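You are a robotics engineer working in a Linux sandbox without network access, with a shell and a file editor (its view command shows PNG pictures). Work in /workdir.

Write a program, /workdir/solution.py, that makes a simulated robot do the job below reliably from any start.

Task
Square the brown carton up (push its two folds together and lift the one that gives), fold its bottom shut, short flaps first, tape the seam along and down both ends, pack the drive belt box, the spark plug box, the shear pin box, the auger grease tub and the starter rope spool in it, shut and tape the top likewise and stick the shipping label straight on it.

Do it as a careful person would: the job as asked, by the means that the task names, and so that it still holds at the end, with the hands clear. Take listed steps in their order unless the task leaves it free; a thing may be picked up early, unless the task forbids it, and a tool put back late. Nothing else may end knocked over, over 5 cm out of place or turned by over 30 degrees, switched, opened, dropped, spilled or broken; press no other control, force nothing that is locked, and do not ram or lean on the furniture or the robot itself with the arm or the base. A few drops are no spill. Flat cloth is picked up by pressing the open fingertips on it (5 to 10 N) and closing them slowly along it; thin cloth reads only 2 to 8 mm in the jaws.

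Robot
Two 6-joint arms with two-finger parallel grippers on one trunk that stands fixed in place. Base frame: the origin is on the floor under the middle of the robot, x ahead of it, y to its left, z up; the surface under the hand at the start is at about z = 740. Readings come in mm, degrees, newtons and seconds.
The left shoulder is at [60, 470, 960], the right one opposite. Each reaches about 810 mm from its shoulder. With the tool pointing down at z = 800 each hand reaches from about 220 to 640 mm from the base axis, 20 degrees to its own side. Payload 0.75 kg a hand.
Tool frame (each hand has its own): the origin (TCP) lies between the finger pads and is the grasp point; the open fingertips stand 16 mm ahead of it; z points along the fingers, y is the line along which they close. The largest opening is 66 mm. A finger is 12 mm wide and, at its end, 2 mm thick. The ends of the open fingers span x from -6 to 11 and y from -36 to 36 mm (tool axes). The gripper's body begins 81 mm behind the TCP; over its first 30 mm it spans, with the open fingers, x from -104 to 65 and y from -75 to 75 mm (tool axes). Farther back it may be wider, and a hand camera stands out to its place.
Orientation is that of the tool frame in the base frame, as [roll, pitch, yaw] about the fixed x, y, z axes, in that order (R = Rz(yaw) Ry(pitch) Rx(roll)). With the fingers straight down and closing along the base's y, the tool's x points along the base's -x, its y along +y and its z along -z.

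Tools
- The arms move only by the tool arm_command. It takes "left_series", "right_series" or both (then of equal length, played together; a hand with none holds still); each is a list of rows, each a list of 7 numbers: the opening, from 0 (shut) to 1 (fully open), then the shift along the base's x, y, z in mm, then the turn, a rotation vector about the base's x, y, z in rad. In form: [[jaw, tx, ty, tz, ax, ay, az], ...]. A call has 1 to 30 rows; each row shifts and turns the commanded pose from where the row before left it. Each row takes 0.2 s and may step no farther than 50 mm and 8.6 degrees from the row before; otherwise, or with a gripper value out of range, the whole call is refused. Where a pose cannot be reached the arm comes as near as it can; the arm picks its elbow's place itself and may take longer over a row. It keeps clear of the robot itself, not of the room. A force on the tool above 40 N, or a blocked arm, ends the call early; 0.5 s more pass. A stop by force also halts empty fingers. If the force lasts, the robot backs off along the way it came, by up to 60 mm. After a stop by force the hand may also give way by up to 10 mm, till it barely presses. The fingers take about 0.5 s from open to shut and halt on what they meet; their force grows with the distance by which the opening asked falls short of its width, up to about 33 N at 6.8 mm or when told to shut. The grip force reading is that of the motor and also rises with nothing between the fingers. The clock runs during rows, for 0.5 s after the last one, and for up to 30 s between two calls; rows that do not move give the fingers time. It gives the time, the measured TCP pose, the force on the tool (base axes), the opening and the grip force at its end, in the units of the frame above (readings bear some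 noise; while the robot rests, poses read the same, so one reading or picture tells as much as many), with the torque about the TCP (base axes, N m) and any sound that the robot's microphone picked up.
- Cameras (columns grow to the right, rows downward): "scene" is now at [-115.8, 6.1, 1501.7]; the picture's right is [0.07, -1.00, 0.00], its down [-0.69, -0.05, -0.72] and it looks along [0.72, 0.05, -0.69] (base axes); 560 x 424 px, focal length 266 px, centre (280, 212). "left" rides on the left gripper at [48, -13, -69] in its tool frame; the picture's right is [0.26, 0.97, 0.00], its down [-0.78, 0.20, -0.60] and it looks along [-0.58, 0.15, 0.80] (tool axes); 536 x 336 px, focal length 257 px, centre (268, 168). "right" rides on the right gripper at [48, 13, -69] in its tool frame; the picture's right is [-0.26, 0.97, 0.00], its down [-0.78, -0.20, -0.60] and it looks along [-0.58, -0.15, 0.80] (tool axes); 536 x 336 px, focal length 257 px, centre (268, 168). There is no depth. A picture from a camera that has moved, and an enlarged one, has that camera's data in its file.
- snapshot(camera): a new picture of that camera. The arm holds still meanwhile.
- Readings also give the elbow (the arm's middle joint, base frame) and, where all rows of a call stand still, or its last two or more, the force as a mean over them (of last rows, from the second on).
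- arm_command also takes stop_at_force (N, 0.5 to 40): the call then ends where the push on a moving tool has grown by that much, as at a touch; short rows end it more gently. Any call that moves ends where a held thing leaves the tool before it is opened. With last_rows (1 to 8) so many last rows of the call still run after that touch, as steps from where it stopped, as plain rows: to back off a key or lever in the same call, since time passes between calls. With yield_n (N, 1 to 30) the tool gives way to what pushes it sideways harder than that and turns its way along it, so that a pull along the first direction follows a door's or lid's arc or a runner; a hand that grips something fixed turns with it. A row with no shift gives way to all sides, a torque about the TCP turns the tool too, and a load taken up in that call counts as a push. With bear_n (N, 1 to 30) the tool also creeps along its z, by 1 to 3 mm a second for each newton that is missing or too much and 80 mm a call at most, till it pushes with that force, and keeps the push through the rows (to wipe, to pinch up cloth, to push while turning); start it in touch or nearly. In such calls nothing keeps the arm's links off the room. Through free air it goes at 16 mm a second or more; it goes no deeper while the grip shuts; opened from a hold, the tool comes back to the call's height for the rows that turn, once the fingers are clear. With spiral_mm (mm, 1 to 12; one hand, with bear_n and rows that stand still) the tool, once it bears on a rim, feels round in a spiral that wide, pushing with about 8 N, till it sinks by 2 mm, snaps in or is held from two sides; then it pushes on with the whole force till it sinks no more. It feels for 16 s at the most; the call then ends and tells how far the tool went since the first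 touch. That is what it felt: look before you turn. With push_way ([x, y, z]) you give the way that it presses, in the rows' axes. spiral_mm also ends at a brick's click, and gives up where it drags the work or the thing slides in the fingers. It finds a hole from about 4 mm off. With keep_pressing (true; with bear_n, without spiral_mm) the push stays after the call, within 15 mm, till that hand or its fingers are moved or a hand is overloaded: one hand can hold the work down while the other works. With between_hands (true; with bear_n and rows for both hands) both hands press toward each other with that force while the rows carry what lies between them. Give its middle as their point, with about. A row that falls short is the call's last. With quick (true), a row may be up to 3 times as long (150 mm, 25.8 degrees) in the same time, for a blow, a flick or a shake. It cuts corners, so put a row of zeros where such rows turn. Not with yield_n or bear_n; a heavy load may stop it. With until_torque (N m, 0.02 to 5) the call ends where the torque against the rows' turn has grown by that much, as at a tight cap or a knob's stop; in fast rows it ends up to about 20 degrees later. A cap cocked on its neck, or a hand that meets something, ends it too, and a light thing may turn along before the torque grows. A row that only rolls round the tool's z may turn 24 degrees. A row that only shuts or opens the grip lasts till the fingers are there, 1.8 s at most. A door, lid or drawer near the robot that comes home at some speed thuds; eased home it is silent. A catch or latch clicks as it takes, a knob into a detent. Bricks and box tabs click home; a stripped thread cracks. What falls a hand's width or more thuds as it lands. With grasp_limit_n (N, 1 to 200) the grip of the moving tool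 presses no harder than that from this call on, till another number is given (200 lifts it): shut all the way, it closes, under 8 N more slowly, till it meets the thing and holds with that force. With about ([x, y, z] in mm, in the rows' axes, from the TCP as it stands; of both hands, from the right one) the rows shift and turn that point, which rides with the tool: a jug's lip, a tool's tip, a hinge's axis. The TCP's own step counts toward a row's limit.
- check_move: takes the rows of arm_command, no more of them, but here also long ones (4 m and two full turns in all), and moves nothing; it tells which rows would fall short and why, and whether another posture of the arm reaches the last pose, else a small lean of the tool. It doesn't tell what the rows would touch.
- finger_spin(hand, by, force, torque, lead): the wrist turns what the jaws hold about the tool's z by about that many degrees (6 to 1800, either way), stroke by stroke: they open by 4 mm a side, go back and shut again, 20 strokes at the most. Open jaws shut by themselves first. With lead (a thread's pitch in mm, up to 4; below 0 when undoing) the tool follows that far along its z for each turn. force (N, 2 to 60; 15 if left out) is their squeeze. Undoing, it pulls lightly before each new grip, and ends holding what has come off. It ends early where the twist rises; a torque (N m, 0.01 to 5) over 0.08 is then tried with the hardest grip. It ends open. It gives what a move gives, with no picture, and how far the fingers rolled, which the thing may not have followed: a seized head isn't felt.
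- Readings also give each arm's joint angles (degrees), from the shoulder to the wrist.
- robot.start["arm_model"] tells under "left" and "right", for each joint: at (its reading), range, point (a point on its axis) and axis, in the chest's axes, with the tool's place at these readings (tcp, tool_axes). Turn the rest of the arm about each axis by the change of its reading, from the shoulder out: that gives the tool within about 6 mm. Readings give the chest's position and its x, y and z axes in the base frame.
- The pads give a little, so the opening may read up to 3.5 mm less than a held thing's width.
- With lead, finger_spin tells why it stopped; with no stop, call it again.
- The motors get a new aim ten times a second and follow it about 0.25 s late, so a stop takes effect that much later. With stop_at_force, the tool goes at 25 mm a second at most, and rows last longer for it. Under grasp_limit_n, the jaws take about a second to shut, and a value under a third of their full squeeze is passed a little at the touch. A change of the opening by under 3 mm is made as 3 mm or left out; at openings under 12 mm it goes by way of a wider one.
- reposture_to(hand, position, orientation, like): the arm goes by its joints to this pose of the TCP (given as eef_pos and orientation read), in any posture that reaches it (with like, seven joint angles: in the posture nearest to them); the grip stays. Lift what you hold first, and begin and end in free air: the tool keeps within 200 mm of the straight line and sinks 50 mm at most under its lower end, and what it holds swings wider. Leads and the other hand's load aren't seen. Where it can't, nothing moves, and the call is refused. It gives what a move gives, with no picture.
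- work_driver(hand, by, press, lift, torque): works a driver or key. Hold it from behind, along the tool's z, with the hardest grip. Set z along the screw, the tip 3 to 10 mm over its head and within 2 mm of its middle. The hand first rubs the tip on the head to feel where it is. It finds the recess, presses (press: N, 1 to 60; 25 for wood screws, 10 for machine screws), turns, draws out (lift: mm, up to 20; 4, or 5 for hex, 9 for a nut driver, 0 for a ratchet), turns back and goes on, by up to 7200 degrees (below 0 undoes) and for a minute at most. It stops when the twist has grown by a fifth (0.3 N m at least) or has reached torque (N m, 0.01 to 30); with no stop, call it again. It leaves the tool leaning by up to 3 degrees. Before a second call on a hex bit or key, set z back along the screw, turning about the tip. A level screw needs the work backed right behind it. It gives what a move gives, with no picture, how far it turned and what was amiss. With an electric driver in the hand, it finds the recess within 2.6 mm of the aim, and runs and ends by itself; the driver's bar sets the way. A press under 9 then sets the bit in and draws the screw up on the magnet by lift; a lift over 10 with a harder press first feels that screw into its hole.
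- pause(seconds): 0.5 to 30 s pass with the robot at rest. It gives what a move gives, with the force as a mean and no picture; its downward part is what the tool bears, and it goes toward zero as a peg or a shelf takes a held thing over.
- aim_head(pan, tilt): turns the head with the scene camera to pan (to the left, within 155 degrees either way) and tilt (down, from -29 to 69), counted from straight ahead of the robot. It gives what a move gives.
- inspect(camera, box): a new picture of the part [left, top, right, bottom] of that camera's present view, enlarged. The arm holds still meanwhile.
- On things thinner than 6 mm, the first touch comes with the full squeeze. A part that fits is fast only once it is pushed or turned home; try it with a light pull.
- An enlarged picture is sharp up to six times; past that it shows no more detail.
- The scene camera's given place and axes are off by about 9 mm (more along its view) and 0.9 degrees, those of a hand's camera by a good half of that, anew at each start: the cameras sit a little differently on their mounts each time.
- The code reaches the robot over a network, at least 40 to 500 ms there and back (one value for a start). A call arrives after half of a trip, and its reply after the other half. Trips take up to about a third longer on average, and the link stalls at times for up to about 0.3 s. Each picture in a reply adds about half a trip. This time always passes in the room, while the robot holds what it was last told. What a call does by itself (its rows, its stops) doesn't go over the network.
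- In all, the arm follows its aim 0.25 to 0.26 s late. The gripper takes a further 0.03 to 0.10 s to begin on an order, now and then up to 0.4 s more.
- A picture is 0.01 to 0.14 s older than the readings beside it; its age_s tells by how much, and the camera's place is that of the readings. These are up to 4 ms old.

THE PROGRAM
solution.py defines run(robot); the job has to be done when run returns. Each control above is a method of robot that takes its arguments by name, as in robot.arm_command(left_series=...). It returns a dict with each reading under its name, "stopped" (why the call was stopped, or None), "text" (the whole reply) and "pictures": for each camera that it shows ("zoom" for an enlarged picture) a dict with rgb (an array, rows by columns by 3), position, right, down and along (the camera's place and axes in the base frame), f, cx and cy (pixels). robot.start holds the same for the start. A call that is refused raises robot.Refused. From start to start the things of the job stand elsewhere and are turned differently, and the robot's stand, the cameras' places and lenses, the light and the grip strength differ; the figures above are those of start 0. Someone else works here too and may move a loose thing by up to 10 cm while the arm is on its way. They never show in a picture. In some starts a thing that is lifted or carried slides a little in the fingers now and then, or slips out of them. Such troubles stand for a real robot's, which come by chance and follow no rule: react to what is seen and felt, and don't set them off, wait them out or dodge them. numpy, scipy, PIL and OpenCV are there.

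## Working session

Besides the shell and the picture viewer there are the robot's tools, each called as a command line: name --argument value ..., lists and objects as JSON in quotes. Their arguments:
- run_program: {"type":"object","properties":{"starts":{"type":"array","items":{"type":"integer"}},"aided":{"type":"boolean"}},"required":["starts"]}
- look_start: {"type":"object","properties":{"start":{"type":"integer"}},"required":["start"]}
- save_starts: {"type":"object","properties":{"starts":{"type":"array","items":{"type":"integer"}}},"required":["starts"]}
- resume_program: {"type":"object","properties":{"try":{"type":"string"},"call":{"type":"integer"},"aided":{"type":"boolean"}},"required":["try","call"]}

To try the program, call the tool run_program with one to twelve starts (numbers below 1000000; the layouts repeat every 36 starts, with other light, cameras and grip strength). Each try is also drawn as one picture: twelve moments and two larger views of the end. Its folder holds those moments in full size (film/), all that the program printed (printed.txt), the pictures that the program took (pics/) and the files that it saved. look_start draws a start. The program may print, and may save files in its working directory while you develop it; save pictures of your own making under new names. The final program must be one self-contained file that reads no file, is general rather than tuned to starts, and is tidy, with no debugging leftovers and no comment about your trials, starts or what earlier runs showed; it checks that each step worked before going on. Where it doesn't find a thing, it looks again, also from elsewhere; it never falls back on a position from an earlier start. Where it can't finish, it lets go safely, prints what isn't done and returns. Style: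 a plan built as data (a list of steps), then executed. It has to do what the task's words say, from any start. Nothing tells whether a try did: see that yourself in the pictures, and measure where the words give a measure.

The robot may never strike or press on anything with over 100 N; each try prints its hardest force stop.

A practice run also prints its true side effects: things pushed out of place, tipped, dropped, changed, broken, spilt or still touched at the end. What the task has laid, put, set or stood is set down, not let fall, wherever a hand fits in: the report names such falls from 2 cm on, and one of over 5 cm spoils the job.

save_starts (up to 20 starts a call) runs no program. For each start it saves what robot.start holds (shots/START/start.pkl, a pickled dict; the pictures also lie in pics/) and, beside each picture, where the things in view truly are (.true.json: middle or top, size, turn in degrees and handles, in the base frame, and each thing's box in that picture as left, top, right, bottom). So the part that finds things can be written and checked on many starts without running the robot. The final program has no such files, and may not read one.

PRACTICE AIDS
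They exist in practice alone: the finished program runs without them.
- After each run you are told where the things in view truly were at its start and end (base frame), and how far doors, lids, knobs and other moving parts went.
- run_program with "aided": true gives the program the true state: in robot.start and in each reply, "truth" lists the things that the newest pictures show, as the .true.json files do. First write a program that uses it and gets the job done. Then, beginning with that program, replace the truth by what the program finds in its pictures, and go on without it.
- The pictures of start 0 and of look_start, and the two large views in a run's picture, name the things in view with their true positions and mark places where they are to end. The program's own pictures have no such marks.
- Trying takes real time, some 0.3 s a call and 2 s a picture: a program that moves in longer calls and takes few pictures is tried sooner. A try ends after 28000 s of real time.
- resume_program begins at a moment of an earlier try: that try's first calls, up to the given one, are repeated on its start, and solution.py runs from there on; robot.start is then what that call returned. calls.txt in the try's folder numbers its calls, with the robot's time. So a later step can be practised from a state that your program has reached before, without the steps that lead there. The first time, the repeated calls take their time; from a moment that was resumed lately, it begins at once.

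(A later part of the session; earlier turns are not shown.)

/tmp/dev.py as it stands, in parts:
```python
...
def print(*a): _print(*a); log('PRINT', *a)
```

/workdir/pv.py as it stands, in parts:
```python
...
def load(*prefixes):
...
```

```bash
cd /workdir; cat s2/h_plan.py s2/z_dev.py
```

```text
# ---------------------------------------------------------------- the plan

Step = namedtuple('Step', 'title do is_done arguments tries relies_on', defaults=((), 3, ()))


def after(first, *steps):
    """A step, and others that rely on it: it is checked again whenever one of those runs into trouble."""
    return [first, *(step._replace(relies_on=(first,)) for step in steps)]


def slide(purpose, place, within):
    return Step(f'slide the carton into reach {purpose}', Job.slide_to, Job.is_at, (place, within), 5)


def spread(end):
    return Step(f'spread the long {end} flaps', Job.spread_long_flaps, Job.long_flaps_are_spread)


def shut(end):
    return [Step(f'fold the short {end} flaps down', Job.crease_short_flaps, Job.short_flaps_stay_down),
            Step(f'fold the long {end} flaps', Job.fold_long_flaps, Job.long_flaps_are_folded)]


def tape(end):
    return [*after(slide(f'to start taping its {end}', START_PLACE, 12),
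                   Step('take the tape gun', Job.take_gun, Job.holds_gun),
                   Step(f'tape the {end} from one end', Job.tape, Job.is_taped, ('start',), 4)),
            *after(slide(f'to finish taping its {end}', FINISH_PLACE, 24),
                   Step(f'tape the {end} to the other end', Job.tape, Job.is_taped, ('finish',), 4)),
            Step('put the tape gun back', Job.put_gun_back, Job.has_left_gun)]


PLAN = [Step('calibrate the arms and cameras', Job.calibrate, Job.is_calibrated),
        Step('look over the bench', Job.find_everything, Job.knows_the_bench),
        Step('make room for the carton', Job.put_a_good_aside, Job.goods_are_at_hand, tries=14),
        *after(Step('draw the flat carton into reach', Job.drag_flat_carton, Job.lies_to_hand, tries=6),
               Step('square the carton up', Job.square_up, Job.is_squared)),
        Step('stand it bottom up', Job.stand_up, Job.stands),
        *after(slide('to fold its bottom', FOLDING_PLACE, 16),
               Step('fold the short bottom flaps in', Job.fold_short_flaps_in, Job.short_flaps_are_in),
               spread('bottom'),
               *shut('bottom')),
        *tape('bottom'),
        Step('turn the carton over', Job.turn_over, Job.is_upright, relies_on=(slide('to turn it over', FINISH_PLACE, 24),)),
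        *after(slide('to pack it', PACKING_PLACE, 14),
               spread('top'),
               *(Step(f'pack the {name}', Job.pack, Job.is_packed, (i,), 4) for i, (name, *_) in enumerate(GOODS)),
               *shut('top')),
        *tape('top'),
        *after(Step('slide the carton into reach to label it', Job.slide_to, Job.can_be_labelled, (LABELLING_PLACE, 15), 5),
               Step('take the label', Job.take_label, Job.holds_label)),
        Step('lay the label on the carton', Job.lay_label, Job.label_is_on),
        Step('press the label on', Job.press_label, Job.label_is_pressed)]


def attempt(title, action, *arguments):
    """Tells whether an action went through without trouble."""
    try:
        action(*arguments)
    except Stuck as trouble:
        print(f'Trouble as I {title}: {trouble}.')
        return False
    return True


def carry_out(job, step):
    """Tries a step until its check holds; tells whether it does."""
    for _ in range(step.tries):
        if step.is_done(job, *step.arguments):
            return True
        if not attempt(step.title, step.do, job, *step.arguments):
            attempt('draw back', job.recover)
            for earlier in step.relies_on:
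                if not step.is_done(job, *step.arguments):
                    carry_out(job, earlier)
    return step.is_done(job, *step.arguments)


def run(robot):
    job = Job(robot)
    for i, step in enumerate(PLAN):
        if not carry_out(job, step):
            attempt('let go', job.let_go)
            print('Not done:', '; '.join(step.title for step in PLAN[i:]))
            return
    print('The carton is packed, taped and labelled.')


# ================================================================ development harness
import pickle, time, base64, zlib, traceback
np.set_printoptions(precision=1, suppress=True, linewidth=220)
def log(*a):
    with open('log.txt', 'a') as f: _print(*a, file=f)
def I(v): return ' '.join('%d' % round(x) for x in v)
def freeze(o):
    if isinstance(o, Sighting): o = tuple(o)
    if isinstance(o, (list, tuple)): return type(o)(freeze(v) for v in o)
    if isinstance(o, dict): return {k: freeze(v) for k, v in o.items()}
    if isinstance(o, View): return {'__class': 'View', **freeze({k: o.__dict__[k] for k in ('f', 'middle', 'place', 'given', 'wood')})}
    if hasattr(o, '__dict__') and type(o).__name__ in globals(): return {'__class': type(o).__name__, **freeze(o.__dict__)}
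    return o
def thaw(o):
    if isinstance(o, (list, tuple)): return type(o)(thaw(v) for v in o)
    if isinstance(o, dict):
        d = {k: thaw(v) for k, v in o.items() if k != '__class'}
        if '__class' not in o: return d
        x = object.__new__(globals()[o['__class']]); x.__dict__.update(d); return x
    return o
SIDE_NAMES = ('left', 'front', 'right', 'back')
def true_carton(V, old=None):
    """V: name -> truth entry"""
    V = {k[13:]: t for k, t in V.items() if k.startswith('brown carton')}
    t = V['left wall']['now'] if 'left wall' in V else V['right wall']['now'] if 'right wall' in V else 180 - V['back wall']['now'] if 'back wall' in V else None
    if t is None: return None
    C = Carton(Pose(0 * Z), t, [np.nan] * 4, [np.nan] * 4); a, b = [], []
    for s, n in enumerate(SIDE_NAMES):
        k = '' if n == 'front' else n + ' wall'
        if k in V: a.append(C.wall(s) @ (-WALL / 2 * Z)); b.append(V[k]['centre'])
        for far, e in ((False, 'bottom'), (True, 'top')):
            f = V.get(f'{n} {e} flap')
            if f:
                (C.far_flaps if far else C.flaps)[s] = f['now']; F = C.flap(s, f['now'], far)
                a += [F.p, F @ (38 * Z), F @ (50 * X), F @ (-50 * X)]; b += [f['pivot'], f['centre'], vec(*f['pivot']) + 50 * unit(f['axis']), vec(*f['pivot']) - 50 * unit(f['axis'])]
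    if len(a) < 4: return None
    a, b = np.array(a), np.array(b, float)
    R = Rotation.align_vectors(b - b.mean(0), a - a.mean(0))[0].as_matrix(); C.rim = Pose(b.mean(0) - R @ a.mean(0), R)
    if R[2, 2] < -0.8: C = C.from_other_end()
    if C.stands: C = C.facing_left()
    return C
def true_gun(g, s0=None):
    c, h = vec(*g['centre']), vec(*g['handles'][0])
    if s0 is None:
        R = turn(Z, g['yaw']); return Pose(c + R @ vec(141.5, -50.5, 0), R)
    d = unit(c - h); w = unit(np.cross(d, s0)); t = np.cross(w, d)
    R = np.column_stack([d, t, w]) @ turn(Z, -np.degrees(np.arctan2(17.4, 93)))
    return Pose(c + R @ vec(141.5, -50.5, 0), R)
def show_carton(C):
    if C is None: return 'none'
    return f"{I(C.rim.p if C.stands else C.middle)} m{C.rim.yaw:.0f} t{C.shear:.0f} up{C.rim.R[2,2]:.2f} fl {C.flaps.round()} far {C.far_flaps.round()}"
class DevRig(Rig):
    def __init__(s, robot):
        Rig0.__init__(s, robot); s.n = OPT.get('call0', 0); s.T = {}; s.hist = []; s.shown = None; s.now = {}; s.tag = ''
    def call(s, name, **kw):
        r = Rig0.call(s, name, **kw); s.n += 1
        s.now = {t['name']: t for t in r.get('truth', [])}; s.T.update(s.now)
        s.hist.append((s.n, name, s.tag, {k: v for k, v in r.items() if k not in ('pictures', 'arm_model', 'text')}))
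        if r.get('stopped') or 'out of reach' in r['text']: log('   !!', r['text'].split('\n')[0][:250], r.get('stopped'))
        return r
    def drive(s, tracks, push):
        heard = len(s.sounds)
        try: Rig0.drive(s, tracks, push)
        finally:
            o = f"  #{s.n}"
            for h, t in tracks.items():
                m = s.tip(h); o += f" |{h[0]} {I(m)} e {I(m - forward(h, t[-1]) @ (TIP * Z))} F {I(s.reply[h + '_contact_force'])} w{s.width(h):.0f}"
            if 'MOCK' not in globals() and s.now:
                try: w = show_carton(true_carton(s.now))
                except Exception: w = '?'
                if w != s.shown: o += ' || ' + w
                s.shown = w
            log(o, s.sounds[heard:] * ('MOCK' not in globals()))
Rig0, Rig = Rig, DevRig
class DevCameras(Cameras):
    taken = []
    def zoom(s, *a):
        v = Cameras0.zoom(s, *a); s.keep('scene', v); return v
    def whole(s):
        v = Cameras0.whole(s); s.keep('whole', v); return v
    def from_hand(s, h):
        v = Cameras0.from_hand(s, h); s.keep(h, v); return v
    def keep(s, cam, v):
        if 'MOCK' not in globals():
            s.taken.append(dict(cam=cam, n=s.rig.n, f=v.f, middle=v.middle, wood=v.wood, place=(v.place.p, v.place.R), given=(v.given.p, v.given.R), png=cv2.imencode('.png', v.rgb, [cv2.IMWRITE_PNG_COMPRESSION, 1])[1], truth=s.rig.now))
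Cameras0, Cameras = Cameras, DevCameras
def beliefs(job): return freeze({k: v for k, v in job.__dict__.items() if k not in ('rig', 'cameras')})
DEPTH = [0]
def record(name, report=None):
    method = getattr(Job, name)
    def wrapper(s, *a):
        t0 = time.process_time(); DEPTH[0] += 1; result = 'STUCK'
        args = [('good', s.goods.index(x)) if isinstance(x, Good) else len(x) if isinstance(x, list) else ('thing', type(x).__name__) if isinstance(x, (Carton, Thing)) else x for x in a]
        rec = dict(kind=name, args=args, tag=s.rig.tag, before=beliefs(s), arms=freeze(s.rig.arms), reply={k: v for k, v in s.rig.reply.items() if k not in ('pictures', 'arm_model', 'text', 'truth')})
        try:
            result = method(s, *a); return result
        finally:
            DEPTH[0] -= 1
            try:
                if report: log(f'   {name} #{s.rig.n} {time.process_time() - t0:.1f}s', 'STUCK' * (isinstance(result, str)), report(s, result, rec, *a))
            except Exception: log('   report failed', name, traceback.format_exc()[-200:])
            if not DEPTH[0] and 'MOCK' not in globals():
                rec.update(views=list(s.cameras.taken), after=beliefs(s), T=dict(s.rig.T), result=freeze(result), scene_error=s.cameras.scene_error, wood=s.cameras.wood); s.cameras.taken.clear()
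                with open('looks.pkl', 'ab') as f: pickle.dump(rec, f)
    wrapper.__name__ = name
    setattr(Job, name, wrapper); PLAN[:] = [p._replace(do=wrapper) if p.do is method else p for p in PLAN]
def true_pose(s, thing):
    t = s.rig.T.get({'tape gun': 'red tape gun', 'label': 'shipping label'}.get(thing.name, thing.name))
    return t and (true_gun(t) if thing is s.gun else level(*t['centre'], t['yaw'] + 90 * (thing is s.feeder)))
def show_thing(s, thing):
    P, T = thing.pose, true_pose(s, thing)
    return f"{thing.name} {P and I([*P.p, P.yaw])}" + (f" err {I([*(P.p - T.p), wrap(P.yaw - T.yaw, 180) * (len(thing.yaws) > 1)])}" if P and T else '')
SHARES = []
def noting(cls, name):
    method = getattr(cls, name)
    def wrapper(s, *a):
        r = method(s, *a); SHARES.append(r.share if isinstance(r, Sighting) else r); return r
    setattr(cls, name, wrapper)
noting(Eyes, 'sight'); noting(Eyes, 'fit_carton')
def shares():
    o = 'q ' + ' '.join('%.2f' % q for q in SHARES); SHARES.clear(); return o
def report_carton(s, result, rec):
    T = true_carton(s.rig.now); E = thaw(rec['before']['carton'])
    return f"{shares()} {show_carton(s.carton).split(' far')[0]} | expected {show_carton(E).split(' far')[0]}" + (f" | true {show_carton(T).split(' far')[0]}" if T else '')
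def report_grip(s, result, rec):
    g = s.gun.grip; o = f"{g.p} droop {np.degrees(np.arcsin(g.R[0, 2])):.0f}"
    if 'red tape gun' in s.rig.now:
        P = s.rig.pose('right'); T = true_gun(s.rig.now['red tape gun'], -P.R[:, 1]); o += f" roller err {I((P @ g.inv()).p - T.p)}"
    return o
def install():
    record('calibrate', lambda s, *a: f"{[a.offset for a in s.rig.arms.values()]} {s.cameras.scene_error} bench {I(s.cameras.bench.corners().min(0)[:2])} {I(s.cameras.bench.corners().max(0)[:2])} wood {[np.round(100 * w) for w in s.cameras.wood.values()]}")
    record('find_everything', lambda s, *a: f"leaflet {s.leaflet.pose and I([*s.leaflet.pose.p, s.leaflet.pose.yaw])} true {s.rig.T.get('leaflet', {}).get('centre')}")
    record('find_things')
    record('find', lambda s, result, rec, thing, *a: f"{shares()} {show_thing(s, thing)} {'PACKED' * bool(getattr(thing, 'packed', 0))}")
    record('find_carton', report_carton)
    record('check_place', lambda s, result, rec, thing, hand: f"{type(thing).__name__} {'' if thing is s.carton else show_thing(s, thing)} {'' if isinstance(result, str) or result.gap(Pose(0 * Z))[1] < 1e-3 else 'SHIFTED'}")
    record('find_gun_in_hand', report_grip)
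    record('shows_in_carton', lambda s, result, rec, thing: f'{result} {show_thing(s, thing)}')
    record('find_label_in_hand', lambda s, result, *a: f'{s.feeder.grip and s.feeder.grip.p} skew {s.feeder.grip and azimuth(s.feeder.grip.R[:, 2])}')
    record('tape_lies', lambda s, result, *a: result)
    record('label_waits', lambda s, result, *a: result)
    record('find_label', lambda s, result, *a: f"{result and I([*result.p, result.yaw])} true {s.rig.now.get('shipping label')}")
def run(robot):
    if not DEPTH[1:]: install(); DEPTH.append(1)
    job = Job(robot); first = 0; states = {}; t0 = time.time()
    if 'STATES' in globals():
        S = pickle.loads(zlib.decompress(base64.b64decode(STATES))); t = min(S, key=lambda t: abs(t - robot.start['clock']))
        first, job.rig.n, b, arms, (job.cameras.scene_error, job.cameras.wood, bench), job.rig.T, scene = S[t]; job.cameras.bench = thaw(bench); job.__dict__.update(thaw(b)); job.rig.arms = thaw(arms); log('resumed', t, robot.start['clock'])
        first = [p.title for p in PLAN].index(first[0], max(0, first[1] - 4)); states = {k: v for k, v in S.items() if k < t}
        job.cameras.scene = thaw(scene); job.cameras.scene.rgb = np.zeros((424, 560, 3), np.uint8)
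    try:
        for i, step in list(enumerate(PLAN))[first:]:
            if step.title == OPT.get('until'):
                if 'experiment' in globals(): experiment(job)
                break
            job.rig.tag = step.title; log(f"== {i} {step.title} #{job.rig.n} t{job.rig.reply['clock']:.0f} real {time.time() - t0:.0f}")
            states[job.rig.reply['clock']] = ((step.title, i), job.rig.n, beliefs(job), freeze(job.rig.arms), (job.cameras.scene_error, job.cameras.wood, freeze(job.cameras.bench)), dict(job.rig.T), freeze(job.cameras.scene))
            if not carry_out(job, step): print('NOT DONE', step.title); attempt('let go', job.let_go); break
        else: print('ALL DONE')
    except Exception:
        e = traceback.format_exc(); log(e); print('CRASH in', job.rig.tag, e[-300:])
    finally:
        pickle.dump(states, open('states.pkl', 'wb')); pickle.dump(job.rig.hist, open('hist.pkl', 'wb')); log(f"end #{job.rig.n} t{job.rig.reply['clock']:.0f} real {time.time() - t0:.0f}")
_print = print
def print(*a): _print(*a); log('PRINT', *a)
```

```bash
cd /workdir; cat s2/f_find.py s2/e_eyes.py
```

```text
SURE, LIKELY, GLIMPSED = 0.55, 0.3, 0.07  # how much of a thing a view shows
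LOOKOUTS = grid((270, 540), (400, 130, -130, -400), [TABLE])
TAPE_SPOTS = {'start': [grid(range(-102, -30, 4), (-8, 8), [3])],
              'finish': [grid(range(-102, 103, 4), (-8, 8), [3]), grid([HALF[0]], (-8, 8), range(-34, -9, 3))]}


class Eyes:
    """What is known of the things on the bench, and the looks that renew it."""

    def __init__(self, robot):
        self.rig = Rig(robot)
        self.cameras = Cameras(self.rig)
        self.goods = [Good(*good) for good in GOODS]
        self.gun, self.feeder, self.leaflet = Gun(), Feeder(), Leaflet()
        self.carton = None
        self.doubted = None  # the pose of a thing that a look from close by did not bear out

    def obstacles(self, *without):
        things = [*self.goods, self.carton, self.gun, self.feeder, self.leaflet]
        return [STAND] + [block for thing in things if thing and thing not in without for block in thing.blocks()]

    def park(self, *hands):
        self.rig.travel(dict.fromkeys(sorted(hands or HANDS, key=lambda h: -self.rig.pose(h).p[2]), HOME), self.obstacles())

    def find_everything(self):
        likeness = Likeness(self.cameras.whole(), Leaflet.parts)
        leaflet = likeness.fit(max((level(x, y, TABLE, 0) for x, y in grid(range(480, 840, 20), range(-400, 401, 50))), key=likeness.total))
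        self.leaflet.pose = leaflet.pose if leaflet.share > LIKELY else None
        self.find_carton()
        self.find_things()

    # -------------------------------------------- the rigid things

    def looks(self, thing, views):
        """Views in which to seek a thing: those at hand, of where it was, of the whole bench, and from the hands."""
        yield views
        if thing.pose:
            yield [self.close_look(thing, thing.pose)]
        yield self.cameras.overview()
        for spot in LOOKOUTS:
            yield self.look_from_above(spot)

    def close_look(self, thing, pose):
        return self.cameras.zoom(pose @ thing.middle, thing.radius)

    def look_from_above(self, spot):
        """The view of a spot from a free hand, if one can get there."""
        def options(hand):
            outward = azimuth(spot - SHOULDER[hand])
            return [(0.3 * lean + 0.05 * abs(roll), [Pose(spot, R) @ Pose(vec(50, 0, -290))])
                    for lean in (0, 15, 30) for roll in range(-135, 136, 45)
                    for R in [axes(leaning(heading(outward), lean), heading(outward + 90 + roll))]]

        free = [hand for hand, arm in self.rig.arms.items() if not len(arm.held)]
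        try:
            choice = self.rig.choose([{hand: options(hand)} for hand in free], self.obstacles(), [], dict.fromkeys(free, OPENING), 30)
        except Stuck:
            return []
        (hand, way), = choice.items()
        self.rig.travel({hand: way.postures[0]}, self.obstacles(), {hand: OPENING})
        view = self.cameras.from_hand(hand)
        self.park(hand)
        return [view]

    def sight(self, thing, view):
        """Where a view shows a thing best: on the bench, in the carton, or on the carton while that is flat."""
        flat = self.carton.is_flat
        blocks = self.obstacles(thing, *self.goods, flat and self.carton)[1:]
        if self.gun.grip:
            blocks += self.gun.blocks_at(self.rig.pose('right') @ self.gun.grip.inv())
        sighting = search(view, thing.parts, thing.z, thing.yaws, self.cameras.bench, blocks)
        if flat and sighting.pose and self.carton.blocks()[0].distance(vec(*sighting.pose.p[:2], TABLE + 5)) < -4:
            return search(view, thing.parts, thing.z + FLAT_TOP - TABLE, thing.yaws, self.cameras.bench, blocks)
        return sighting

    def find(self, thing, views=()):
        best = NOTHING
        for more in self.looks(thing, views):
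            seen = best_of(self.sight(thing, view) for view in more)
            closer = self.sight(thing, self.close_look(thing, seen.pose)) if GLIMPSED < seen.share <= SURE else NOTHING
            best = best_of([best, seen, closer])
            if best.share > SURE or best.share > LIKELY and self.carton.holds(best.pose.p):
                break
        if best.share < LIKELY:
            raise Stuck(f'the {thing.name} is not to be seen')
        thing.pose, thing.packed = best.pose, self.carton.holds(best.pose.p)

    def find_things(self):
        views = self.cameras.overview()
        for thing in (self.gun, self.feeder, *self.goods):
            if not (thing.packed or thing.grip):
                self.find(thing, views)

    def shows_in_carton(self, good):
        view = self.cameras.zoom(good.pose.p, 110)
        return Likeness(view, good.parts, view.hidden(good.pose.p, self.carton.blocks())).fit(good.pose).share > GLIMPSED

    def check_place(self, thing, hand):
        """Makes sure that a thing is still where a hand is about to work on it, and gives its small shift, if any.

        Glare or the arm can spoil this look; so it does not count for a place at which a free look has since found the thing.
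        """
        was, doubted, self.doubted = thing.pose, self.doubted, None
        if doubted and max(doubted.gap(was)) < 3:
            return Pose(0 * Z)
        if thing is self.carton:
            likeness = self.look_at_carton(thing)
            seen, within = Sighting(1, likeness.place(likeness.place(thing, False), True).pose), vec(8, 4)
        else:
            view = self.cameras.from_hand(hand) if thing in self.goods else self.close_look(thing, was)
            seen, within = Likeness(view, thing.parts).fit(was, len(thing.yaws) > 1), vec(15, 10)
        if seen.share < LIKELY or any(was.gap(seen.pose) > within):
            self.doubted = was
            raise Stuck(f'the {thing.name} seems to have been moved')
        if thing is not self.carton and any(was.gap(seen.pose) > vec(6, 4)):
            thing.pose = seen.pose
        return thing.pose @ was.inv()

    def find_gun_in_hand(self):
        """Finds how the gun has swung and slid in the jaws."""
        tool, gun = self.rig.pose('right'), self.gun
        view = self.cameras.zoom(tool @ gun.grip.inv() @ vec(-80, 30, 0), 130)
        likeness, scale = Likeness(view, gun.head), view.f / length(tool.p - view.place.p)

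        def grip(x):
            return GUN_GRIP.turned(Y, x[0]).turned(Z, x[1]).shifted(vec(x[2], 0, x[3]))

        def score(x):
            return likeness.total(tool @ grip(x).inv()) / scale ** 2 - vec(0, 40, 2, 2) @ np.square(x)

        found = grip(climb(score, max((vec(swing, 0, 0, 0) for swing in range(-51, 31, 3)), key=score), vec(2, 1, 3, 3), 3)[1])
        if likeness.share(tool @ found.inv()) < SURE:
            raise Stuck('the tape gun is not to be seen in the hand')
        gun.grip, self.rig.arms['right'].held = found, placed(found.inv(), GUN_BALLS)

    # -------------------------------------------- the carton, its tape and its label

    def look_at_carton(self, carton):
        return CartonLikeness(self.cameras.zoom(carton.middle, 190), self.leaflet.blocks())

    def fit_carton(self, guesses):
        """Fits the best of some guesses in a close view, and again if it lies off that view's middle."""
        likeness = self.look_at_carton(guesses[0])
        best = max(map(likeness.fit, guesses), key=lambda sighting: likeness.total(sighting.pose))
        if length(best.pose.middle - guesses[0].middle) > 35:
            return self.look_at_carton(best.pose).fit(best.pose)
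        return best

    def postures(self):
        """The ways in which the carton may lie or stand, from what has been done to it."""
        if self.carton is None:
            return [Carton.lying(0 * Z, 0)]
        if max(*self.carton.flaps, *self.carton.far_flaps) > 30:
            return [self.carton]
        lying = [Carton.lying(0 * Z, self.carton.rim.yaw, shear) for shear in (2, 35, 80)]
        return [*lying, Carton(level(0, 0, ON_FLAPS, self.carton.rim.yaw), 88, [0] * 4, [0] * 4)]

    def guess_carton(self):
        """The likeliest places and postures of the carton, from the brown that the scene camera shows on the bench."""
        view = self.cameras.whole()
        likeness = CartonLikeness(view, self.leaflet.blocks())
        spots = CHART[::10, ::10][MID_BENCH[::10, ::10]]
        pixel = view.pixels(spots[sample(blur(likeness.brown, 20), view.pixels(spots)[None]).argmax()])
        guesses = []
        for posture, swing in itertools.product(self.postures(), range(0, 180, 45)):
            shift = on_level(view.place, view.rays(pixel), posture.middle[2]) - posture.middle
            guesses.append(likeness.place(posture.changed(vec(*shift[:2], swing, 0, 0, 0, 0, 0)), False))
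        guesses = sorted(guesses, key=lambda guess: -likeness.area(guess.panels()))[:2]
        return [guess.changed(swing * np.eye(8)[2]) for guess in guesses for swing in (0, 180)]

    def find_carton(self):
        best = self.fit_carton([self.carton]) if self.carton else NOTHING
        if best.share < 0.5:
            best = best_of([best, self.fit_carton(self.guess_carton())])
        if best.share < LIKELY:
            raise Stuck('the carton is not to be seen')
        self.carton = best.pose.facing_left() if best.pose.stands else best.pose

    def tape_lies(self, part):
        """Whether the tape covers the seam, and the near end wall, as far as a part of the taping should have brought it."""
        view = self.cameras.zoom(self.carton.rim.p, 130)
        orange = np.float32(view.shows('orange'))
        return all(sample(orange, view.pixels(self.carton.rim @ spots)[None]).mean() > 0.92 for spots in TAPE_SPOTS[part])

    def label_waits(self, hand):
        return Likeness(self.cameras.from_hand(hand), [(LABEL, 'white')]).share(self.feeder.pose) > 0.05

    def find_label_in_hand(self):
        """Finds how the label, which hangs straight down, has turned and slid in the jaws."""
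        tool = self.rig.pose('right')
        hanging = tool @ self.feeder.grip.inv()
        label = Likeness(self.cameras.zoom(hanging.p, 90), [(LABEL, 'pale')]).fit(hanging)
        if label.share > SURE:
            self.feeder.grip = label.pose.inv() @ tool

    def find_label(self):
        """The label's pose in the frame of the carton's rim; None if it is not on the top."""
        rim = self.carton.rim
        view, top = self.cameras.zoom(rim.p, 130), Block(rim, (100, 60, 20))
        label = search(view, [(LABEL, 'white')], rim.p[2] + BOARD, range(0, 180, 15), top, self.leaflet.blocks())
        return rim.inv() @ label.pose if label.share > SURE else None


# ---------------------------------------------------------------- looking

# Postures, left and right, from which the hand cameras see the bench at many angles.
SURVEY_POSTURES = [((63, 39, 61, -49, 89, -150), (34, -5, 92, 16, 88, 63)),
                   ((55, 33, 48, -28, 78, -123), (22, -7, 111, 10, 53, 129)),
                   ((51, -3, 132, -80, 36, -44), (50, 31, 61, -16, 62, 150)),
                   ((24, 16, 80, 21, 75, 12), (60, 17, 78, 10, 67, 105)),
                   ((32, 21, 72, -2, 76, 96), (46, 51, 37, 40, 88, 22)),
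                   ((7, 14, 104, 45, 71, 95), (72, 19, 75, -33, 75, -78)),
                   ((39, 0, 110, -24, 51, 104), (54, 16, 97, -49, 32, -148)),
                   ((39, 39, 35, 25, 90, 129), (29, 10, 90, 26, 82, -30))]
UNSEEN = [STAND, Block(Pose([450, 0, 780]), (600, 1400, 80)), *Leaflet(Pose([590, 0, TABLE])).blocks()]


class Cameras:
    """Takes pictures and gives them with the true places of their cameras."""

    def __init__(self, rig):
        self.rig = rig
        self.scene_error = np.zeros(6)
        self.scene, self.bench = None, None
        self.wood = dict.fromkeys(('scene', *HANDS), np.zeros(3))

    def whole(self):
        self.scene = View(self.rig.call('snapshot', camera='scene')['pictures']['scene'], self.wood['scene'])
        self.scene.place = nudged(self.scene.given, self.scene_error)
        return self.scene

    def zoom(self, point, radius):
        """An enlarged picture from the scene camera that shows so many millimetres around a point."""
        size = vec(*self.scene.rgb.shape[1::-1])
        half = np.clip(self.scene.f * radius / ((point - self.scene.place.p) @ self.scene.place.R[:, 2]), 35, 200) * size / size[1]
        middle = np.clip(self.scene.pixels(point), half, size - half)
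        part = [int(round(v)) for v in (*(middle - half), *(middle + half))]
        view = View(self.rig.call('inspect', camera='scene', box=part)['pictures']['zoom'], self.wood['scene'])
        view.place = nudged(view.given, self.scene_error)
        return view

    def tiles(self):
        return [self.zoom(vec(x, y, TABLE), 150) for x in (330, 580) for y in (480, 160, -160, -480)]

    def overview(self):
        return [self.zoom(vec(450, y, TABLE), 245) for y in (400, 0, -400)]

    def mount(self, hand, view):
        return forward(hand, self.rig.read_joints(hand)).inv() @ view.given

    def from_hand(self, hand):
        view = View(self.rig.call('snapshot', camera=hand)['pictures'][hand], self.wood[hand])
        view.place = nudged(self.rig.pose(hand) @ self.mount(hand, view), self.rig.arms[hand].mount)
        return view

    def calibrate(self):
        """Finds the joints' offsets and the cameras' true places, by tying what the hands see to what the head sees."""
        self.rig.call('aim_head', pan=0, tilt=52)
        self.scene_error = np.zeros(6)
        self.whole()
        views, ties = {'scene': self.tiles(), 'left': [], 'right': []}, []
        grain = Grain(views['scene'])
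        for postures in SURVEY_POSTURES:
            self.rig.travel(dict(zip(HANDS, np.array(postures, float))), UNSEEN)
            for hand in HANDS:
                view = self.from_hand(hand)
                views[hand].append(view)
                tie = grain.tie(view, 7.2)
                if tie:
                    ties.append((hand, self.rig.read_joints(hand), self.mount(hand, view), *tie))
        self.rig.travel(dict.fromkeys(HANDS, HOME), UNSEEN)
        if min(sum(tie[0] == hand for tie in ties) for hand in HANDS) < 4:
            raise Stuck('a hand camera does not find the bench')
        x = calibrate(ties, grain.place)
        for arm, own in zip(self.rig.arms.values(), x[:24].reshape(2, 12)):
            arm.offset, arm.mount = own[:6], own[6:]
        self.scene_error, self.bench = x[24:], grain.bench()
        self.wood = {camera: wood_tones(own) for camera, own in views.items()}
        self.whole()
```

```bash
cd /workdir; grep -n "" runs/089_start37/log.txt | sed -n 1,150p | cut -c1-200
```

```text
1:== 0 calibrate the arms and cameras #0 t0 real 0
2:  #1 |l 355 442 1021 e -1 -2 -3 F 4 -2 3 w66 |r 354 -444 1020 e -2 0 -4 F 4 0 2 w66 || 420 -105 747 m90 t2 up0.00 fl [nan nan nan  0.] far [nan nan nan  0.] 
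3:  #12 |l 439 94 964 e 3 4 0 F -4 8 -3 w66 |r 323 -223 1075 e 5 1 2 F -3 -3 -2 w66 || 420 -105 747 m90 t2 up0.00 fl [ 0.  0. nan  0.] far [ 0.  0. nan  0.] 
4:  #15 |l 474 50 1051 e -1 1 2 F 0 0 -2 w66 |r 418 -293 994 e 0 0 -2 F 5 2 1 w66 || 420 -105 747 m90 t2 up0.00 fl [ 0. nan nan  0.] far [ 0.  0. nan  0.] 
5:  #18 |l 409 239 948 e 1 0 1 F 2 -5 -1 w66 |r 483 -43 989 e -3 1 0 F -6 -7 -3 w66 || 420 -105 747 m90 t2 up-0.00 fl [ 0.  0. nan  0.] far [ 0.  0. nan  0.] 
6:  #21 |l 463 209 998 e 0 -1 -3 F -6 2 -3 w66 |r 286 -12 1003 e 1 -1 2 F 4 6 0 w66 || 420 -105 747 m90 t2 up0.00 fl [ 0.  0. nan  0.] far [ 0.  0. nan  0.] 
7:  #24 |l 489 207 991 e -2 -2 -1 F -6 5 -3 w66 |r 367 45 949 e 2 -1 1 F -8 -8 -2 w66 
8:  #27 |l 430 279 936 e 1 0 0 F 6 0 -1 w66 |r 319 -32 1025 e -3 1 0 F 2 7 2 w66 || 420 -105 747 m90 t2 up-0.00 fl [ 0.  0. nan  0.] far [ 0. nan nan  0.] 
9:  #30 |l 426 263 967 e 0 2 0 F 5 -4 1 w66 |r 457 -72 972 e 1 -1 -2 F 3 6 0 w66 || 420 -105 747 m90 t2 up0.00 fl [ 0.  0. nan  0.] far [ 0.  0. nan  0.] 
10:  #33 |l 453 32 1053 e 2 -4 2 F -8 6 -4 w66 |r 367 -192 1002 e 1 1 3 F 2 2 -2 w66 || 420 -105 747 m90 t2 up-0.00 fl [ 0.  0. nan  0.] far [ 0.  0. nan  0.] 
11:  #36 |l 356 445 1020 e 0 1 -4 F 5 0 2 w66 |r 355 -444 1022 e -1 0 -3 F 4 2 2 w66 || 420 -105 747 m90 t2 up0.00 fl [nan nan nan  0.] far [nan nan nan  0.] 
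12:   calibrate #37 20.1s  [array([-1.2, -0. , -0.1,  3.6,  1.1,  2.5]), array([ 0. ,  0. ,  0.1,  0. ,  0.5, -1.2])] [  3.6  -1.9 -14.8  -0.3  -0.5   0.5] bench 226 -762 798 602 wood [array([526.,  1
13:== 1 look over the bench #37 t71 real 165
14:   find_carton #40 2.3s  q 0.57 419 -105 746 m90 t2 up0.00 fl [0. 0. 0. 0.] | expected none | true 420 -105 747 m90 t2 up-0.00 fl [nan nan -0.  0.]
15:   find #43 0.3s  q 0.02 -0.41 0.88 tape gun 572 -535 769 12 err 0 6 0 2 
16:   find #43 0.2s  q 0.33 -1.00 1.01 label 563 -375 815 0 err -2 0 0 0 
17:   find #43 0.1s  q 0.94 0.95 -1.00 drive belt box 627 228 753 94 err -2 0 0 0 
18:   find #43 0.1s  q 0.82 0.43 -1.00 spark plug box 301 289 752 117 err -1 -1 0 1 
19:   find #43 0.1s  q 0.75 0.76 -1.00 shear pin box 446 152 754 45 err -2 -1 0 -2 
20:   find #43 0.1s  q 0.19 0.76 -1.00 auger grease tub 599 81 758 0 err -4 -1 0 0 
21:   find #43 0.1s  q 0.85 0.60 -1.00 starter rope spool 468 318 755 0 err -6 -2 0 0 
22:   find_everything #43 3.6s  leaflet 698 -66 740 0 true [789.0, -65.0, 873.0]
23:== 2 make room for the carton #43 t71 real 181
24:  #44 |l 467 320 827 e -1 3 3 F -6 2 0 w66 || 420 -105 746 m90 t2 up0.00 fl [ 0.  0. nan  0.] far [ 0.  0. nan nan] 
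25:  #45 |l 469 317 824 e 1 -1 0 F -3 1 2 w66 
26:   check_place #46 0.1s  Good starter rope spool 468 318 755 0 err -6 -2 0 0 
27:  #47 |l 467 319 784 e -1 1 0 F 2 -2 2 w66 
28:  #48 |l 466 317 747 e -2 -1 -2 F 3 -1 2 w66 
29:  #49 |l 466 317 746 e 0 0 -1 F 2 -1 8 w42 
30:  #50 |l 468 316 803 e 1 -1 -1 F -1 0 -4 w42 
31:  #51 |l 427 547 814 e 2 2 4 F 7 2 -2 w42 || 420 -105 747 m90 t2 up0.00 fl [nan nan nan  0.] far [nan nan nan  0.] 
32:  #52 |l 424 544 811 e -1 -1 1 F 4 1 0 w42 
33:  #53 |l 425 544 763 e 0 -1 -2 F 2 0 2 w42 
34:  #54 |l 424 545 751 e -1 0 1 F 2 0 1 w42 
35:  #55 |l 424 545 750 e 0 0 -1 F -1 -1 1 w58 
36:  #56 |l 425 545 810 e 0 0 0 F -2 0 -4 w58 
37:  #57 |l 356 445 1024 e -1 1 0 F 0 0 -4 w58 
38:   find #60 0.4s  q 0.02 -0.41 0.91 tape gun 570 -539 769 11 err -2 3 0 1 
39:   find #60 0.2s  q 0.33 -1.00 1.01 label 563 -375 815 0 err -2 0 0 0 
40:   find #60 0.0s  q 0.94 0.95 -1.00 drive belt box 627 228 753 94 err -2 0 0 0 
41:   find #60 0.1s  q 0.82 0.43 -1.00 spark plug box 301 289 752 117 err -1 -1 0 1 
42:   find #60 0.1s  q 0.75 0.75 -1.00 shear pin box 447 152 754 44 err -1 -1 0 -3 
43:   find #60 0.1s  q 0.19 0.76 -1.00 auger grease tub 599 81 758 0 err -4 -1 0 0 
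44:   find #60 0.1s  q 0.86 -1.00 -1.00 starter rope spool 426 546 755 0 err -6 -4 0 0 
45:  #61 |l 302 288 824 e 1 -2 0 F 2 -1 2 w55 || 420 -105 746 m90 t2 up0.00 fl [ 0.  0. nan  0.] far [ 0.  0. nan nan] 
46:   check_place #62 0.1s  Good spark plug box 301 289 752 117 err -1 -1 0 1 
47:  #63 |l 298 291 783 e -3 2 -1 F 2 -1 3 w55 
48:  #64 |l 301 290 784 e 0 1 0 F -4 3 1 w55 
49:  #65 |l 301 288 751 e 0 -2 2 F 2 -2 2 w55 
50:  #66 |l 300 287 750 e -1 0 -1 F 0 0 5 w25 
51:  #67 |l 304 291 804 e 3 1 0 F -1 1 -4 w25 
52:  #68 |l 543 543 810 e -2 -2 0 F -8 0 0 w25 || 420 -105 747 m90 t2 up0.00 fl [nan nan nan  0.] far [nan nan nan  0.] 
53:  #69 |l 547 545 809 e 2 0 -1 F -6 0 0 w25 
54:  #70 |l 542 544 809 e -3 -1 -1 F 9 1 -2 w25 
55:  #71 |l 547 546 812 e 2 1 2 F -7 -1 -1 w25 
56:  #72 |l 543 544 808 e -2 -1 -2 F 2 0 1 w25 
57:  #73 |l 546 545 766 e 1 0 1 F 3 0 2 w25 
58:  #74 |l 546 546 751 e 1 1 1 F 2 1 6 w25 
59:  #75 |l 546 546 750 e 0 0 -1 F 2 -1 2 w36 
60:  #76 |l 546 545 814 e 1 0 4 F -1 0 -2 w36 
61:  #77 |l 357 444 1021 e 0 0 -3 F 5 0 2 w36 
62:   find #80 0.5s  q 0.02 -0.41 0.88 tape gun 572 -535 769 12 err 0 6 0 2 
63:   find #80 0.2s  q 0.33 -1.00 1.01 label 563 -375 815 0 err -2 0 0 0 
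64:   find #80 0.1s  q 0.94 0.95 -1.00 drive belt box 627 228 753 94 err -2 0 0 0 
65:   find #80 0.0s  q 0.83 -1.00 -1.00 spark plug box 545 547 752 10 err -3 0 0 2 
66:   find #80 0.1s  q 0.75 0.76 -1.00 shear pin box 446 152 754 45 err -2 -1 0 -2 
67:   find #80 0.1s  q 0.19 0.76 -1.00 auger grease tub 599 81 758 0 err -4 -1 0 0 
68:   find #80 0.1s  q 0.86 -1.00 -1.00 starter rope spool 426 547 755 0 err -6 -3 0 0 
69:  #81 |l 618 223 828 e -3 -4 1 F -11 5 1 w66 || 420 -105 746 m90 t2 up0.00 fl [ 0. nan nan  0.] far [ 0.  0. nan nan] 
70:  #82 |l 624 229 825 e 3 2 -1 F -10 7 0 w66 
71:  #83 |l 621 229 826 e 0 2 0 F 12 -6 -1 w66 
72:   check_place #84 0.1s  Good drive belt box 627 228 753 94 err -2 0 0 0 
73:  #85 |l 618 229 787 e -2 2 1 F 1 0 1 w66 || 420 -105 746 m90 t2 up0.00 fl [ 0.  0. nan  0.] far [ 0.  0. nan nan] 
74:  #86 |l 621 227 787 e 1 0 0 F -4 3 1 w66 
75:  #87 |l 630 227 758 e 2 0 6 F -10 5 6 w66 
76:  #88 |l 632 228 755 e 2 1 -4 F 3 -2 1 w0 
77:  #89 |l 631 228 752 e -1 0 -2 F -4 2 1 w66 
78:PRINT Trouble as I make room for the carton: the jaws have missed the drive belt box.
79:  #90 |l 620 225 843 e -1 -3 2 F 3 -1 -3 w66 || 420 -105 747 m90 t2 up0.00 fl [ 0. nan nan  0.] far [ 0.  0. nan nan] 
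80:  #91 |l 359 444 1022 e 3 0 -2 F 5 0 2 w66 || 420 -105 747 m90 t2 up0.00 fl [nan nan nan  0.] far [nan nan nan  0.] 
81:   find_carton #92 0.5s  q 0.57 418 -105 746 m90 t2 up0.00 fl [0. 0. 0. 0.] | expected 419 -105 746 m90 t2 up0.00 fl [0. 0. 0. 0.] | true 420 -105 747 m90 t2 up-0.00 fl [nan nan -0.  0.]
82:   find #95 0.5s  q 0.01 -0.41 0.88 tape gun 572 -535 769 12 err 0 6 0 2 
83:   find #95 0.2s  q 0.33 -1.00 1.01 label 563 -375 815 0 err -2 0 0 0 
84:   find #95 0.1s  q 0.94 0.94 -1.00 drive belt box 688 259 753 95 err -3 0 0 0 
85:   find #95 0.1s  q 0.83 -1.00 -1.00 spark plug box 545 547 752 9 err -3 0 0 2 
86:   find #95 0.1s  q 0.75 0.75 -1.00 shear pin box 447 152 754 45 err -1 -1 0 -2 
87:   find #95 0.1s  q 0.19 0.76 -1.00 auger grease tub 599 81 758 0 err -4 -1 0 0 
88:   find #95 0.1s  q 0.86 -1.00 -1.00 starter rope spool 426 547 755 0 err -6 -3 0 0 
89:  #96 |l 673 270 825 e -5 3 -4 F -7 2 2 w66 || 420 -105 747 m90 t2 up0.00 fl [nan nan nan  0.] far [ 0.  0. nan  0.] 
90:  #97 |l 679 266 828 e 1 0 0 F -9 3 1 w66 
91:   check_place #98 0.0s  Good drive belt box 688 259 753 95 err -3 0 0 0 
92:  #99 |l 675 267 791 e -1 -1 3 F 2 -1 2 w66 
93:  #100 |l 676 268 788 e 0 0 1 F 3 0 2 w66 
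94:  #101 |l 690 258 757 e 1 1 0 F -10 3 2 w66 
95:  #102 |l 694 256 763 e 4 -2 6 F 2 -1 2 w0 
96:  #103 |l 693 256 761 e -1 0 -2 F -3 1 2 w66 
97:PRINT Trouble as I make room for the carton: the jaws have missed the drive belt box.
98:  #104 |l 674 273 843 e -2 3 -3 F 10 -3 -2 w66 
99:  #105 |l 354 443 1023 e -3 -1 -1 F 4 -1 0 w66 || 420 -105 747 m90 t2 up0.00 fl [nan nan nan  0.] far [nan nan nan  0.] 
100:   find_carton #106 0.4s  q 0.57 418 -105 746 m90 t2 up0.00 fl [0. 0. 0. 0.] | expected 418 -105 746 m90 t2 up0.00 fl [0. 0. 0. 0.] | true 420 -105 747 m90 t2 up-0.00 fl [nan nan -0.  0.]
101:   find #109 0.4s  q 0.02 -0.41 0.88 tape gun 572 -535 769 12 err 0 6 0 2 
102:   find #109 0.2s  q 0.32 -1.00 1.01 label 563 -375 815 0 err -2 0 0 0 
103:   find #109 0.1s  q 0.95 0.94 -1.00 drive belt box 732 259 753 94 err -3 0 0 0 
104:   find #109 0.0s  q 0.83 -1.00 -1.00 spark plug box 545 547 752 9 err -3 0 0 1 
105:   find #109 0.0s  q 0.75 0.75 -1.00 shear pin box 447 152 754 45 err -1 -1 0 -2 
106:   find #109 0.1s  q 0.19 0.76 -1.00 auger grease tub 599 81 758 0 err -4 -1 0 0 
107:   find #109 0.1s  q 0.86 -1.00 -1.00 starter rope spool 426 547 755 0 err -6 -3 0 0 
108:  #110 |l 720 273 820 e 0 -1 -1 F -9 2 2 w66 || 420 -105 747 m90 t2 up0.00 fl [nan nan nan  0.] far [ 0.  0. nan  0.] 
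109:   check_place #111 0.1s STUCK Good drive belt box 732 259 753 94 err -3 0 0 0 
110:PRINT Trouble as I make room for the carton: the drive belt box seems to have been moved.
111:  #112 |l 700 300 894 e 2 0 1 F 9 -1 -2 w66 
112:  #113 |l 356 443 1024 e 0 -1 0 F 5 1 1 w66 || 420 -105 747 m90 t2 up0.00 fl [nan nan nan  0.] far [nan nan nan  0.] 
113:   find_carton #114 0.3s  q 0.57 418 -106 746 m90 t2 up0.00 fl [0. 0. 0. 0.] | expected 418 -105 746 m90 t2 up0.00 fl [0. 0. 0. 0.] | true 420 -105 747 m90 t2 up-0.00 fl [nan nan -0.  0.]
114:   find #117 0.4s  q 0.02 -0.41 0.88 tape gun 572 -535 769 12 err 0 6 0 2 
115:   find #117 0.2s  q 0.33 -1.00 1.01 label 563 -375 815 0 err -2 0 0 0 
116:   find #117 0.1s  q 0.94 0.94 -1.00 drive belt box 732 259 753 94 err -3 0 0 0 
117:   find #117 0.0s  q 0.83 -1.00 -1.00 spark plug box 545 547 752 10 err -3 0 0 2 
118:   find #117 0.1s  q 0.74 0.75 -1.00 shear pin box 447 152 754 44 err -1 -1 0 -3 
119:   find #117 0.1s  q 0.19 0.76 -1.00 auger grease tub 599 81 758 0 err -4 -1 0 0 
120:   find #117 0.1s  q 0.86 -1.00 -1.00 starter rope spool 426 547 755 0 err -6 -3 0 0 
121:  #118 |l 719 269 826 e 0 -1 0 F -11 1 2 w66 || 420 -105 747 m90 t2 up0.00 fl [nan nan nan  0.] far [ 0.  0. nan  0.] 
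122:   check_place #118 0.0s  Good drive belt box 732 259 753 94 err -3 0 0 0 
123:  #119 |l 716 274 783 e -1 2 -2 F 3 0 2 w66 
124:  #120 |l 716 273 782 e -1 0 -3 F -9 2 1 w66 
125:  #121 |l 718 272 789 e 1 0 4 F -10 2 1 w66 
126:  #122 |l 716 272 781 e -2 0 -4 F 4 0 1 w66 
127:  #123 |l 735 255 763 e 2 -1 5 F -12 3 3 w66 
128:  #124 |l 737 252 767 e 2 -2 4 F -9 2 4 w0 
129:  #125 |l 736 252 765 e -1 -1 -2 F -2 1 2 w66 
130:PRINT Trouble as I make room for the carton: the jaws have missed the drive belt box.
131:  #126 |l 716 279 842 e 1 6 -2 F 11 -3 -1 w66 
132:  #127 |l 355 442 1026 e -1 -2 2 F 4 -2 2 w66 || 420 -105 747 m90 t2 up0.00 fl [nan nan nan  0.] far [nan nan nan  0.] 
133:   find_carton #128 0.3s  q 0.57 418 -105 746 m90 t2 up0.00 fl [0. 0. 0. 0.] | expected 418 -106 746 m90 t2 up0.00 fl [0. 0. 0. 0.] | true 420 -105 747 m90 t2 up-0.00 fl [nan nan -0.  0.]
134:   find #131 0.4s  q 0.02 -0.41 0.88 tape gun 572 -535 769 12 err 0 6 0 2 
135:   find #131 0.1s  q 0.32 -1.00 1.01 label 563 -375 815 0 err -2 0 0 0 
136:   find #131 0.0s  q 0.95 0.95 -1.00 drive belt box 759 265 753 99 err -2 0 0 0 
137:   find #131 0.0s  q 0.83 -1.00 -1.00 spark plug box 545 546 752 9 err -3 -1 0 2 
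138:   find #131 0.0s  q 0.75 0.76 -1.00 shear pin box 447 152 754 45 err -1 -1 0 -2 
139:   find #131 0.1s  q 0.19 0.76 -1.00 auger grease tub 599 81 758 0 err -4 -1 0 0 
140:   find #131 0.1s  q 0.85 -1.00 -1.00 starter rope spool 426 547 755 0 err -6 -3 0 0 
141:  #132 |l 444 154 823 e -3 2 -1 F -6 5 0 w66 || 420 -105 746 m90 t2 up-0.00 fl [ 0.  0. nan nan] far [ 0.  0. nan  0.] 
142:  #133 |l 448 151 824 e 2 -1 0 F -6 5 -1 w66 
143:   check_place #134 0.0s  Good shear pin box 447 152 754 45 err -1 -1 0 -2 
144:  #135 |l 447 153 784 e 0 1 0 F 1 -1 2 w66 || 420 -105 747 m90 t2 up-0.00 fl [ 0.  0. nan  0.] far [ 0.  0. nan  0.] 
145:  #136 |l 447 151 749 e 0 0 0 F 0 0 2 w66 
146:  #137 |l 447 151 749 e 0 -1 -1 F 3 -2 12 w41 
147:  #138 |l 448 152 803 e 1 0 -1 F -1 1 -3 w41 
148:  #139 |l 306 542 811 e 1 -3 1 F 4 1 -3 w41 || 420 -105 747 m90 t2 up0.00 fl [nan nan nan  0.] far [nan nan nan  0.] 
149:  #140 |l 304 547 810 e -1 2 0 F 6 1 -3 w41 
150:  #141 |l 306 544 810 e 1 -1 0 F -1 1 -3 w41 
```

```bash
cd /workdir; cat > tb.py <<'EOF'
import pickle,sys,numpy as np
run,name,a,b=sys.argv[1],sys.argv[2],int(sys.argv[3]),int(sys.argv[4])
import glob
H=pickle.load(open(glob.glob(f'runs/{run}*/hist.pkl')[0],'rb'))
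for n,call,tag,r in H:
    if a<=n<=b:
        t=[t for t in r.get('truth',[]) if name in t['name']]
        print(n,call,'t%.1f'%r['clock'],'L',np.round(r['left_eef_pos']),np.round(r['left_orientation']),'w',r['left_width'],'| R',np.round(r['right_eef_pos']) if len(sys.argv)>5 else '', [(x['centre'],x.get('yaw'),{k:v for k,v in x.items() if k not in ('name','centre','yaw','box','size','handles')}) for x in t], r.get('heard') or '')
EOF
python3 tb.py 089_start37 'drive belt' 80 131; grep -n "GOODS" -A8 s2/d_things.py | head -30
```

```text
160:GOODS = [('drive belt box', (115, 48, 26), (-40, -33), 'green'),
161-         ('spark plug box', (86, 26, 24), (-57, 33), 'yellow'),
162-         ('shear pin box', (64, 42, 28), (60, -33), 'blue'),
163-         ('auger grease tub', (49, 49, 36), (17, 33), [(drum(49, 18, z), 'red') for z in (-14, 11, 18)]),
164-         ('starter rope spool', (48, 48, 30), (73, 33), [(drum(39, 15), 'pale'), (drum(48, 15), 'grey')])]
165-
166-ROLLER = 12.0
167-ROLL = vec(-105.5, 59.5, 0)
168-GUN_BALLS = np.vstack([[[x, 33.5, 0, 18] for x in (-280, -250, -220, -170, -140)],Traceback (most recent call last):
  File "/workdir/tb.py", line 8, in <module>
    print(n,call,'t%.1f'%r['clock'],'L',np.round(r['left_eef_pos']),np.round(r['left_orientation']),'w',r['left_width'],'| R',np.round(r['right_eef_pos']) if len(sys.argv)>5 else '', [(x['centre'],x.get('yaw'),{k:v for k,v in x.items() if k not in ('name','centre','yaw','box','size','handles')}) for x in t], r.get('heard') or '')
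                         ~^^^^^^^^^
KeyError: 'clock'
```

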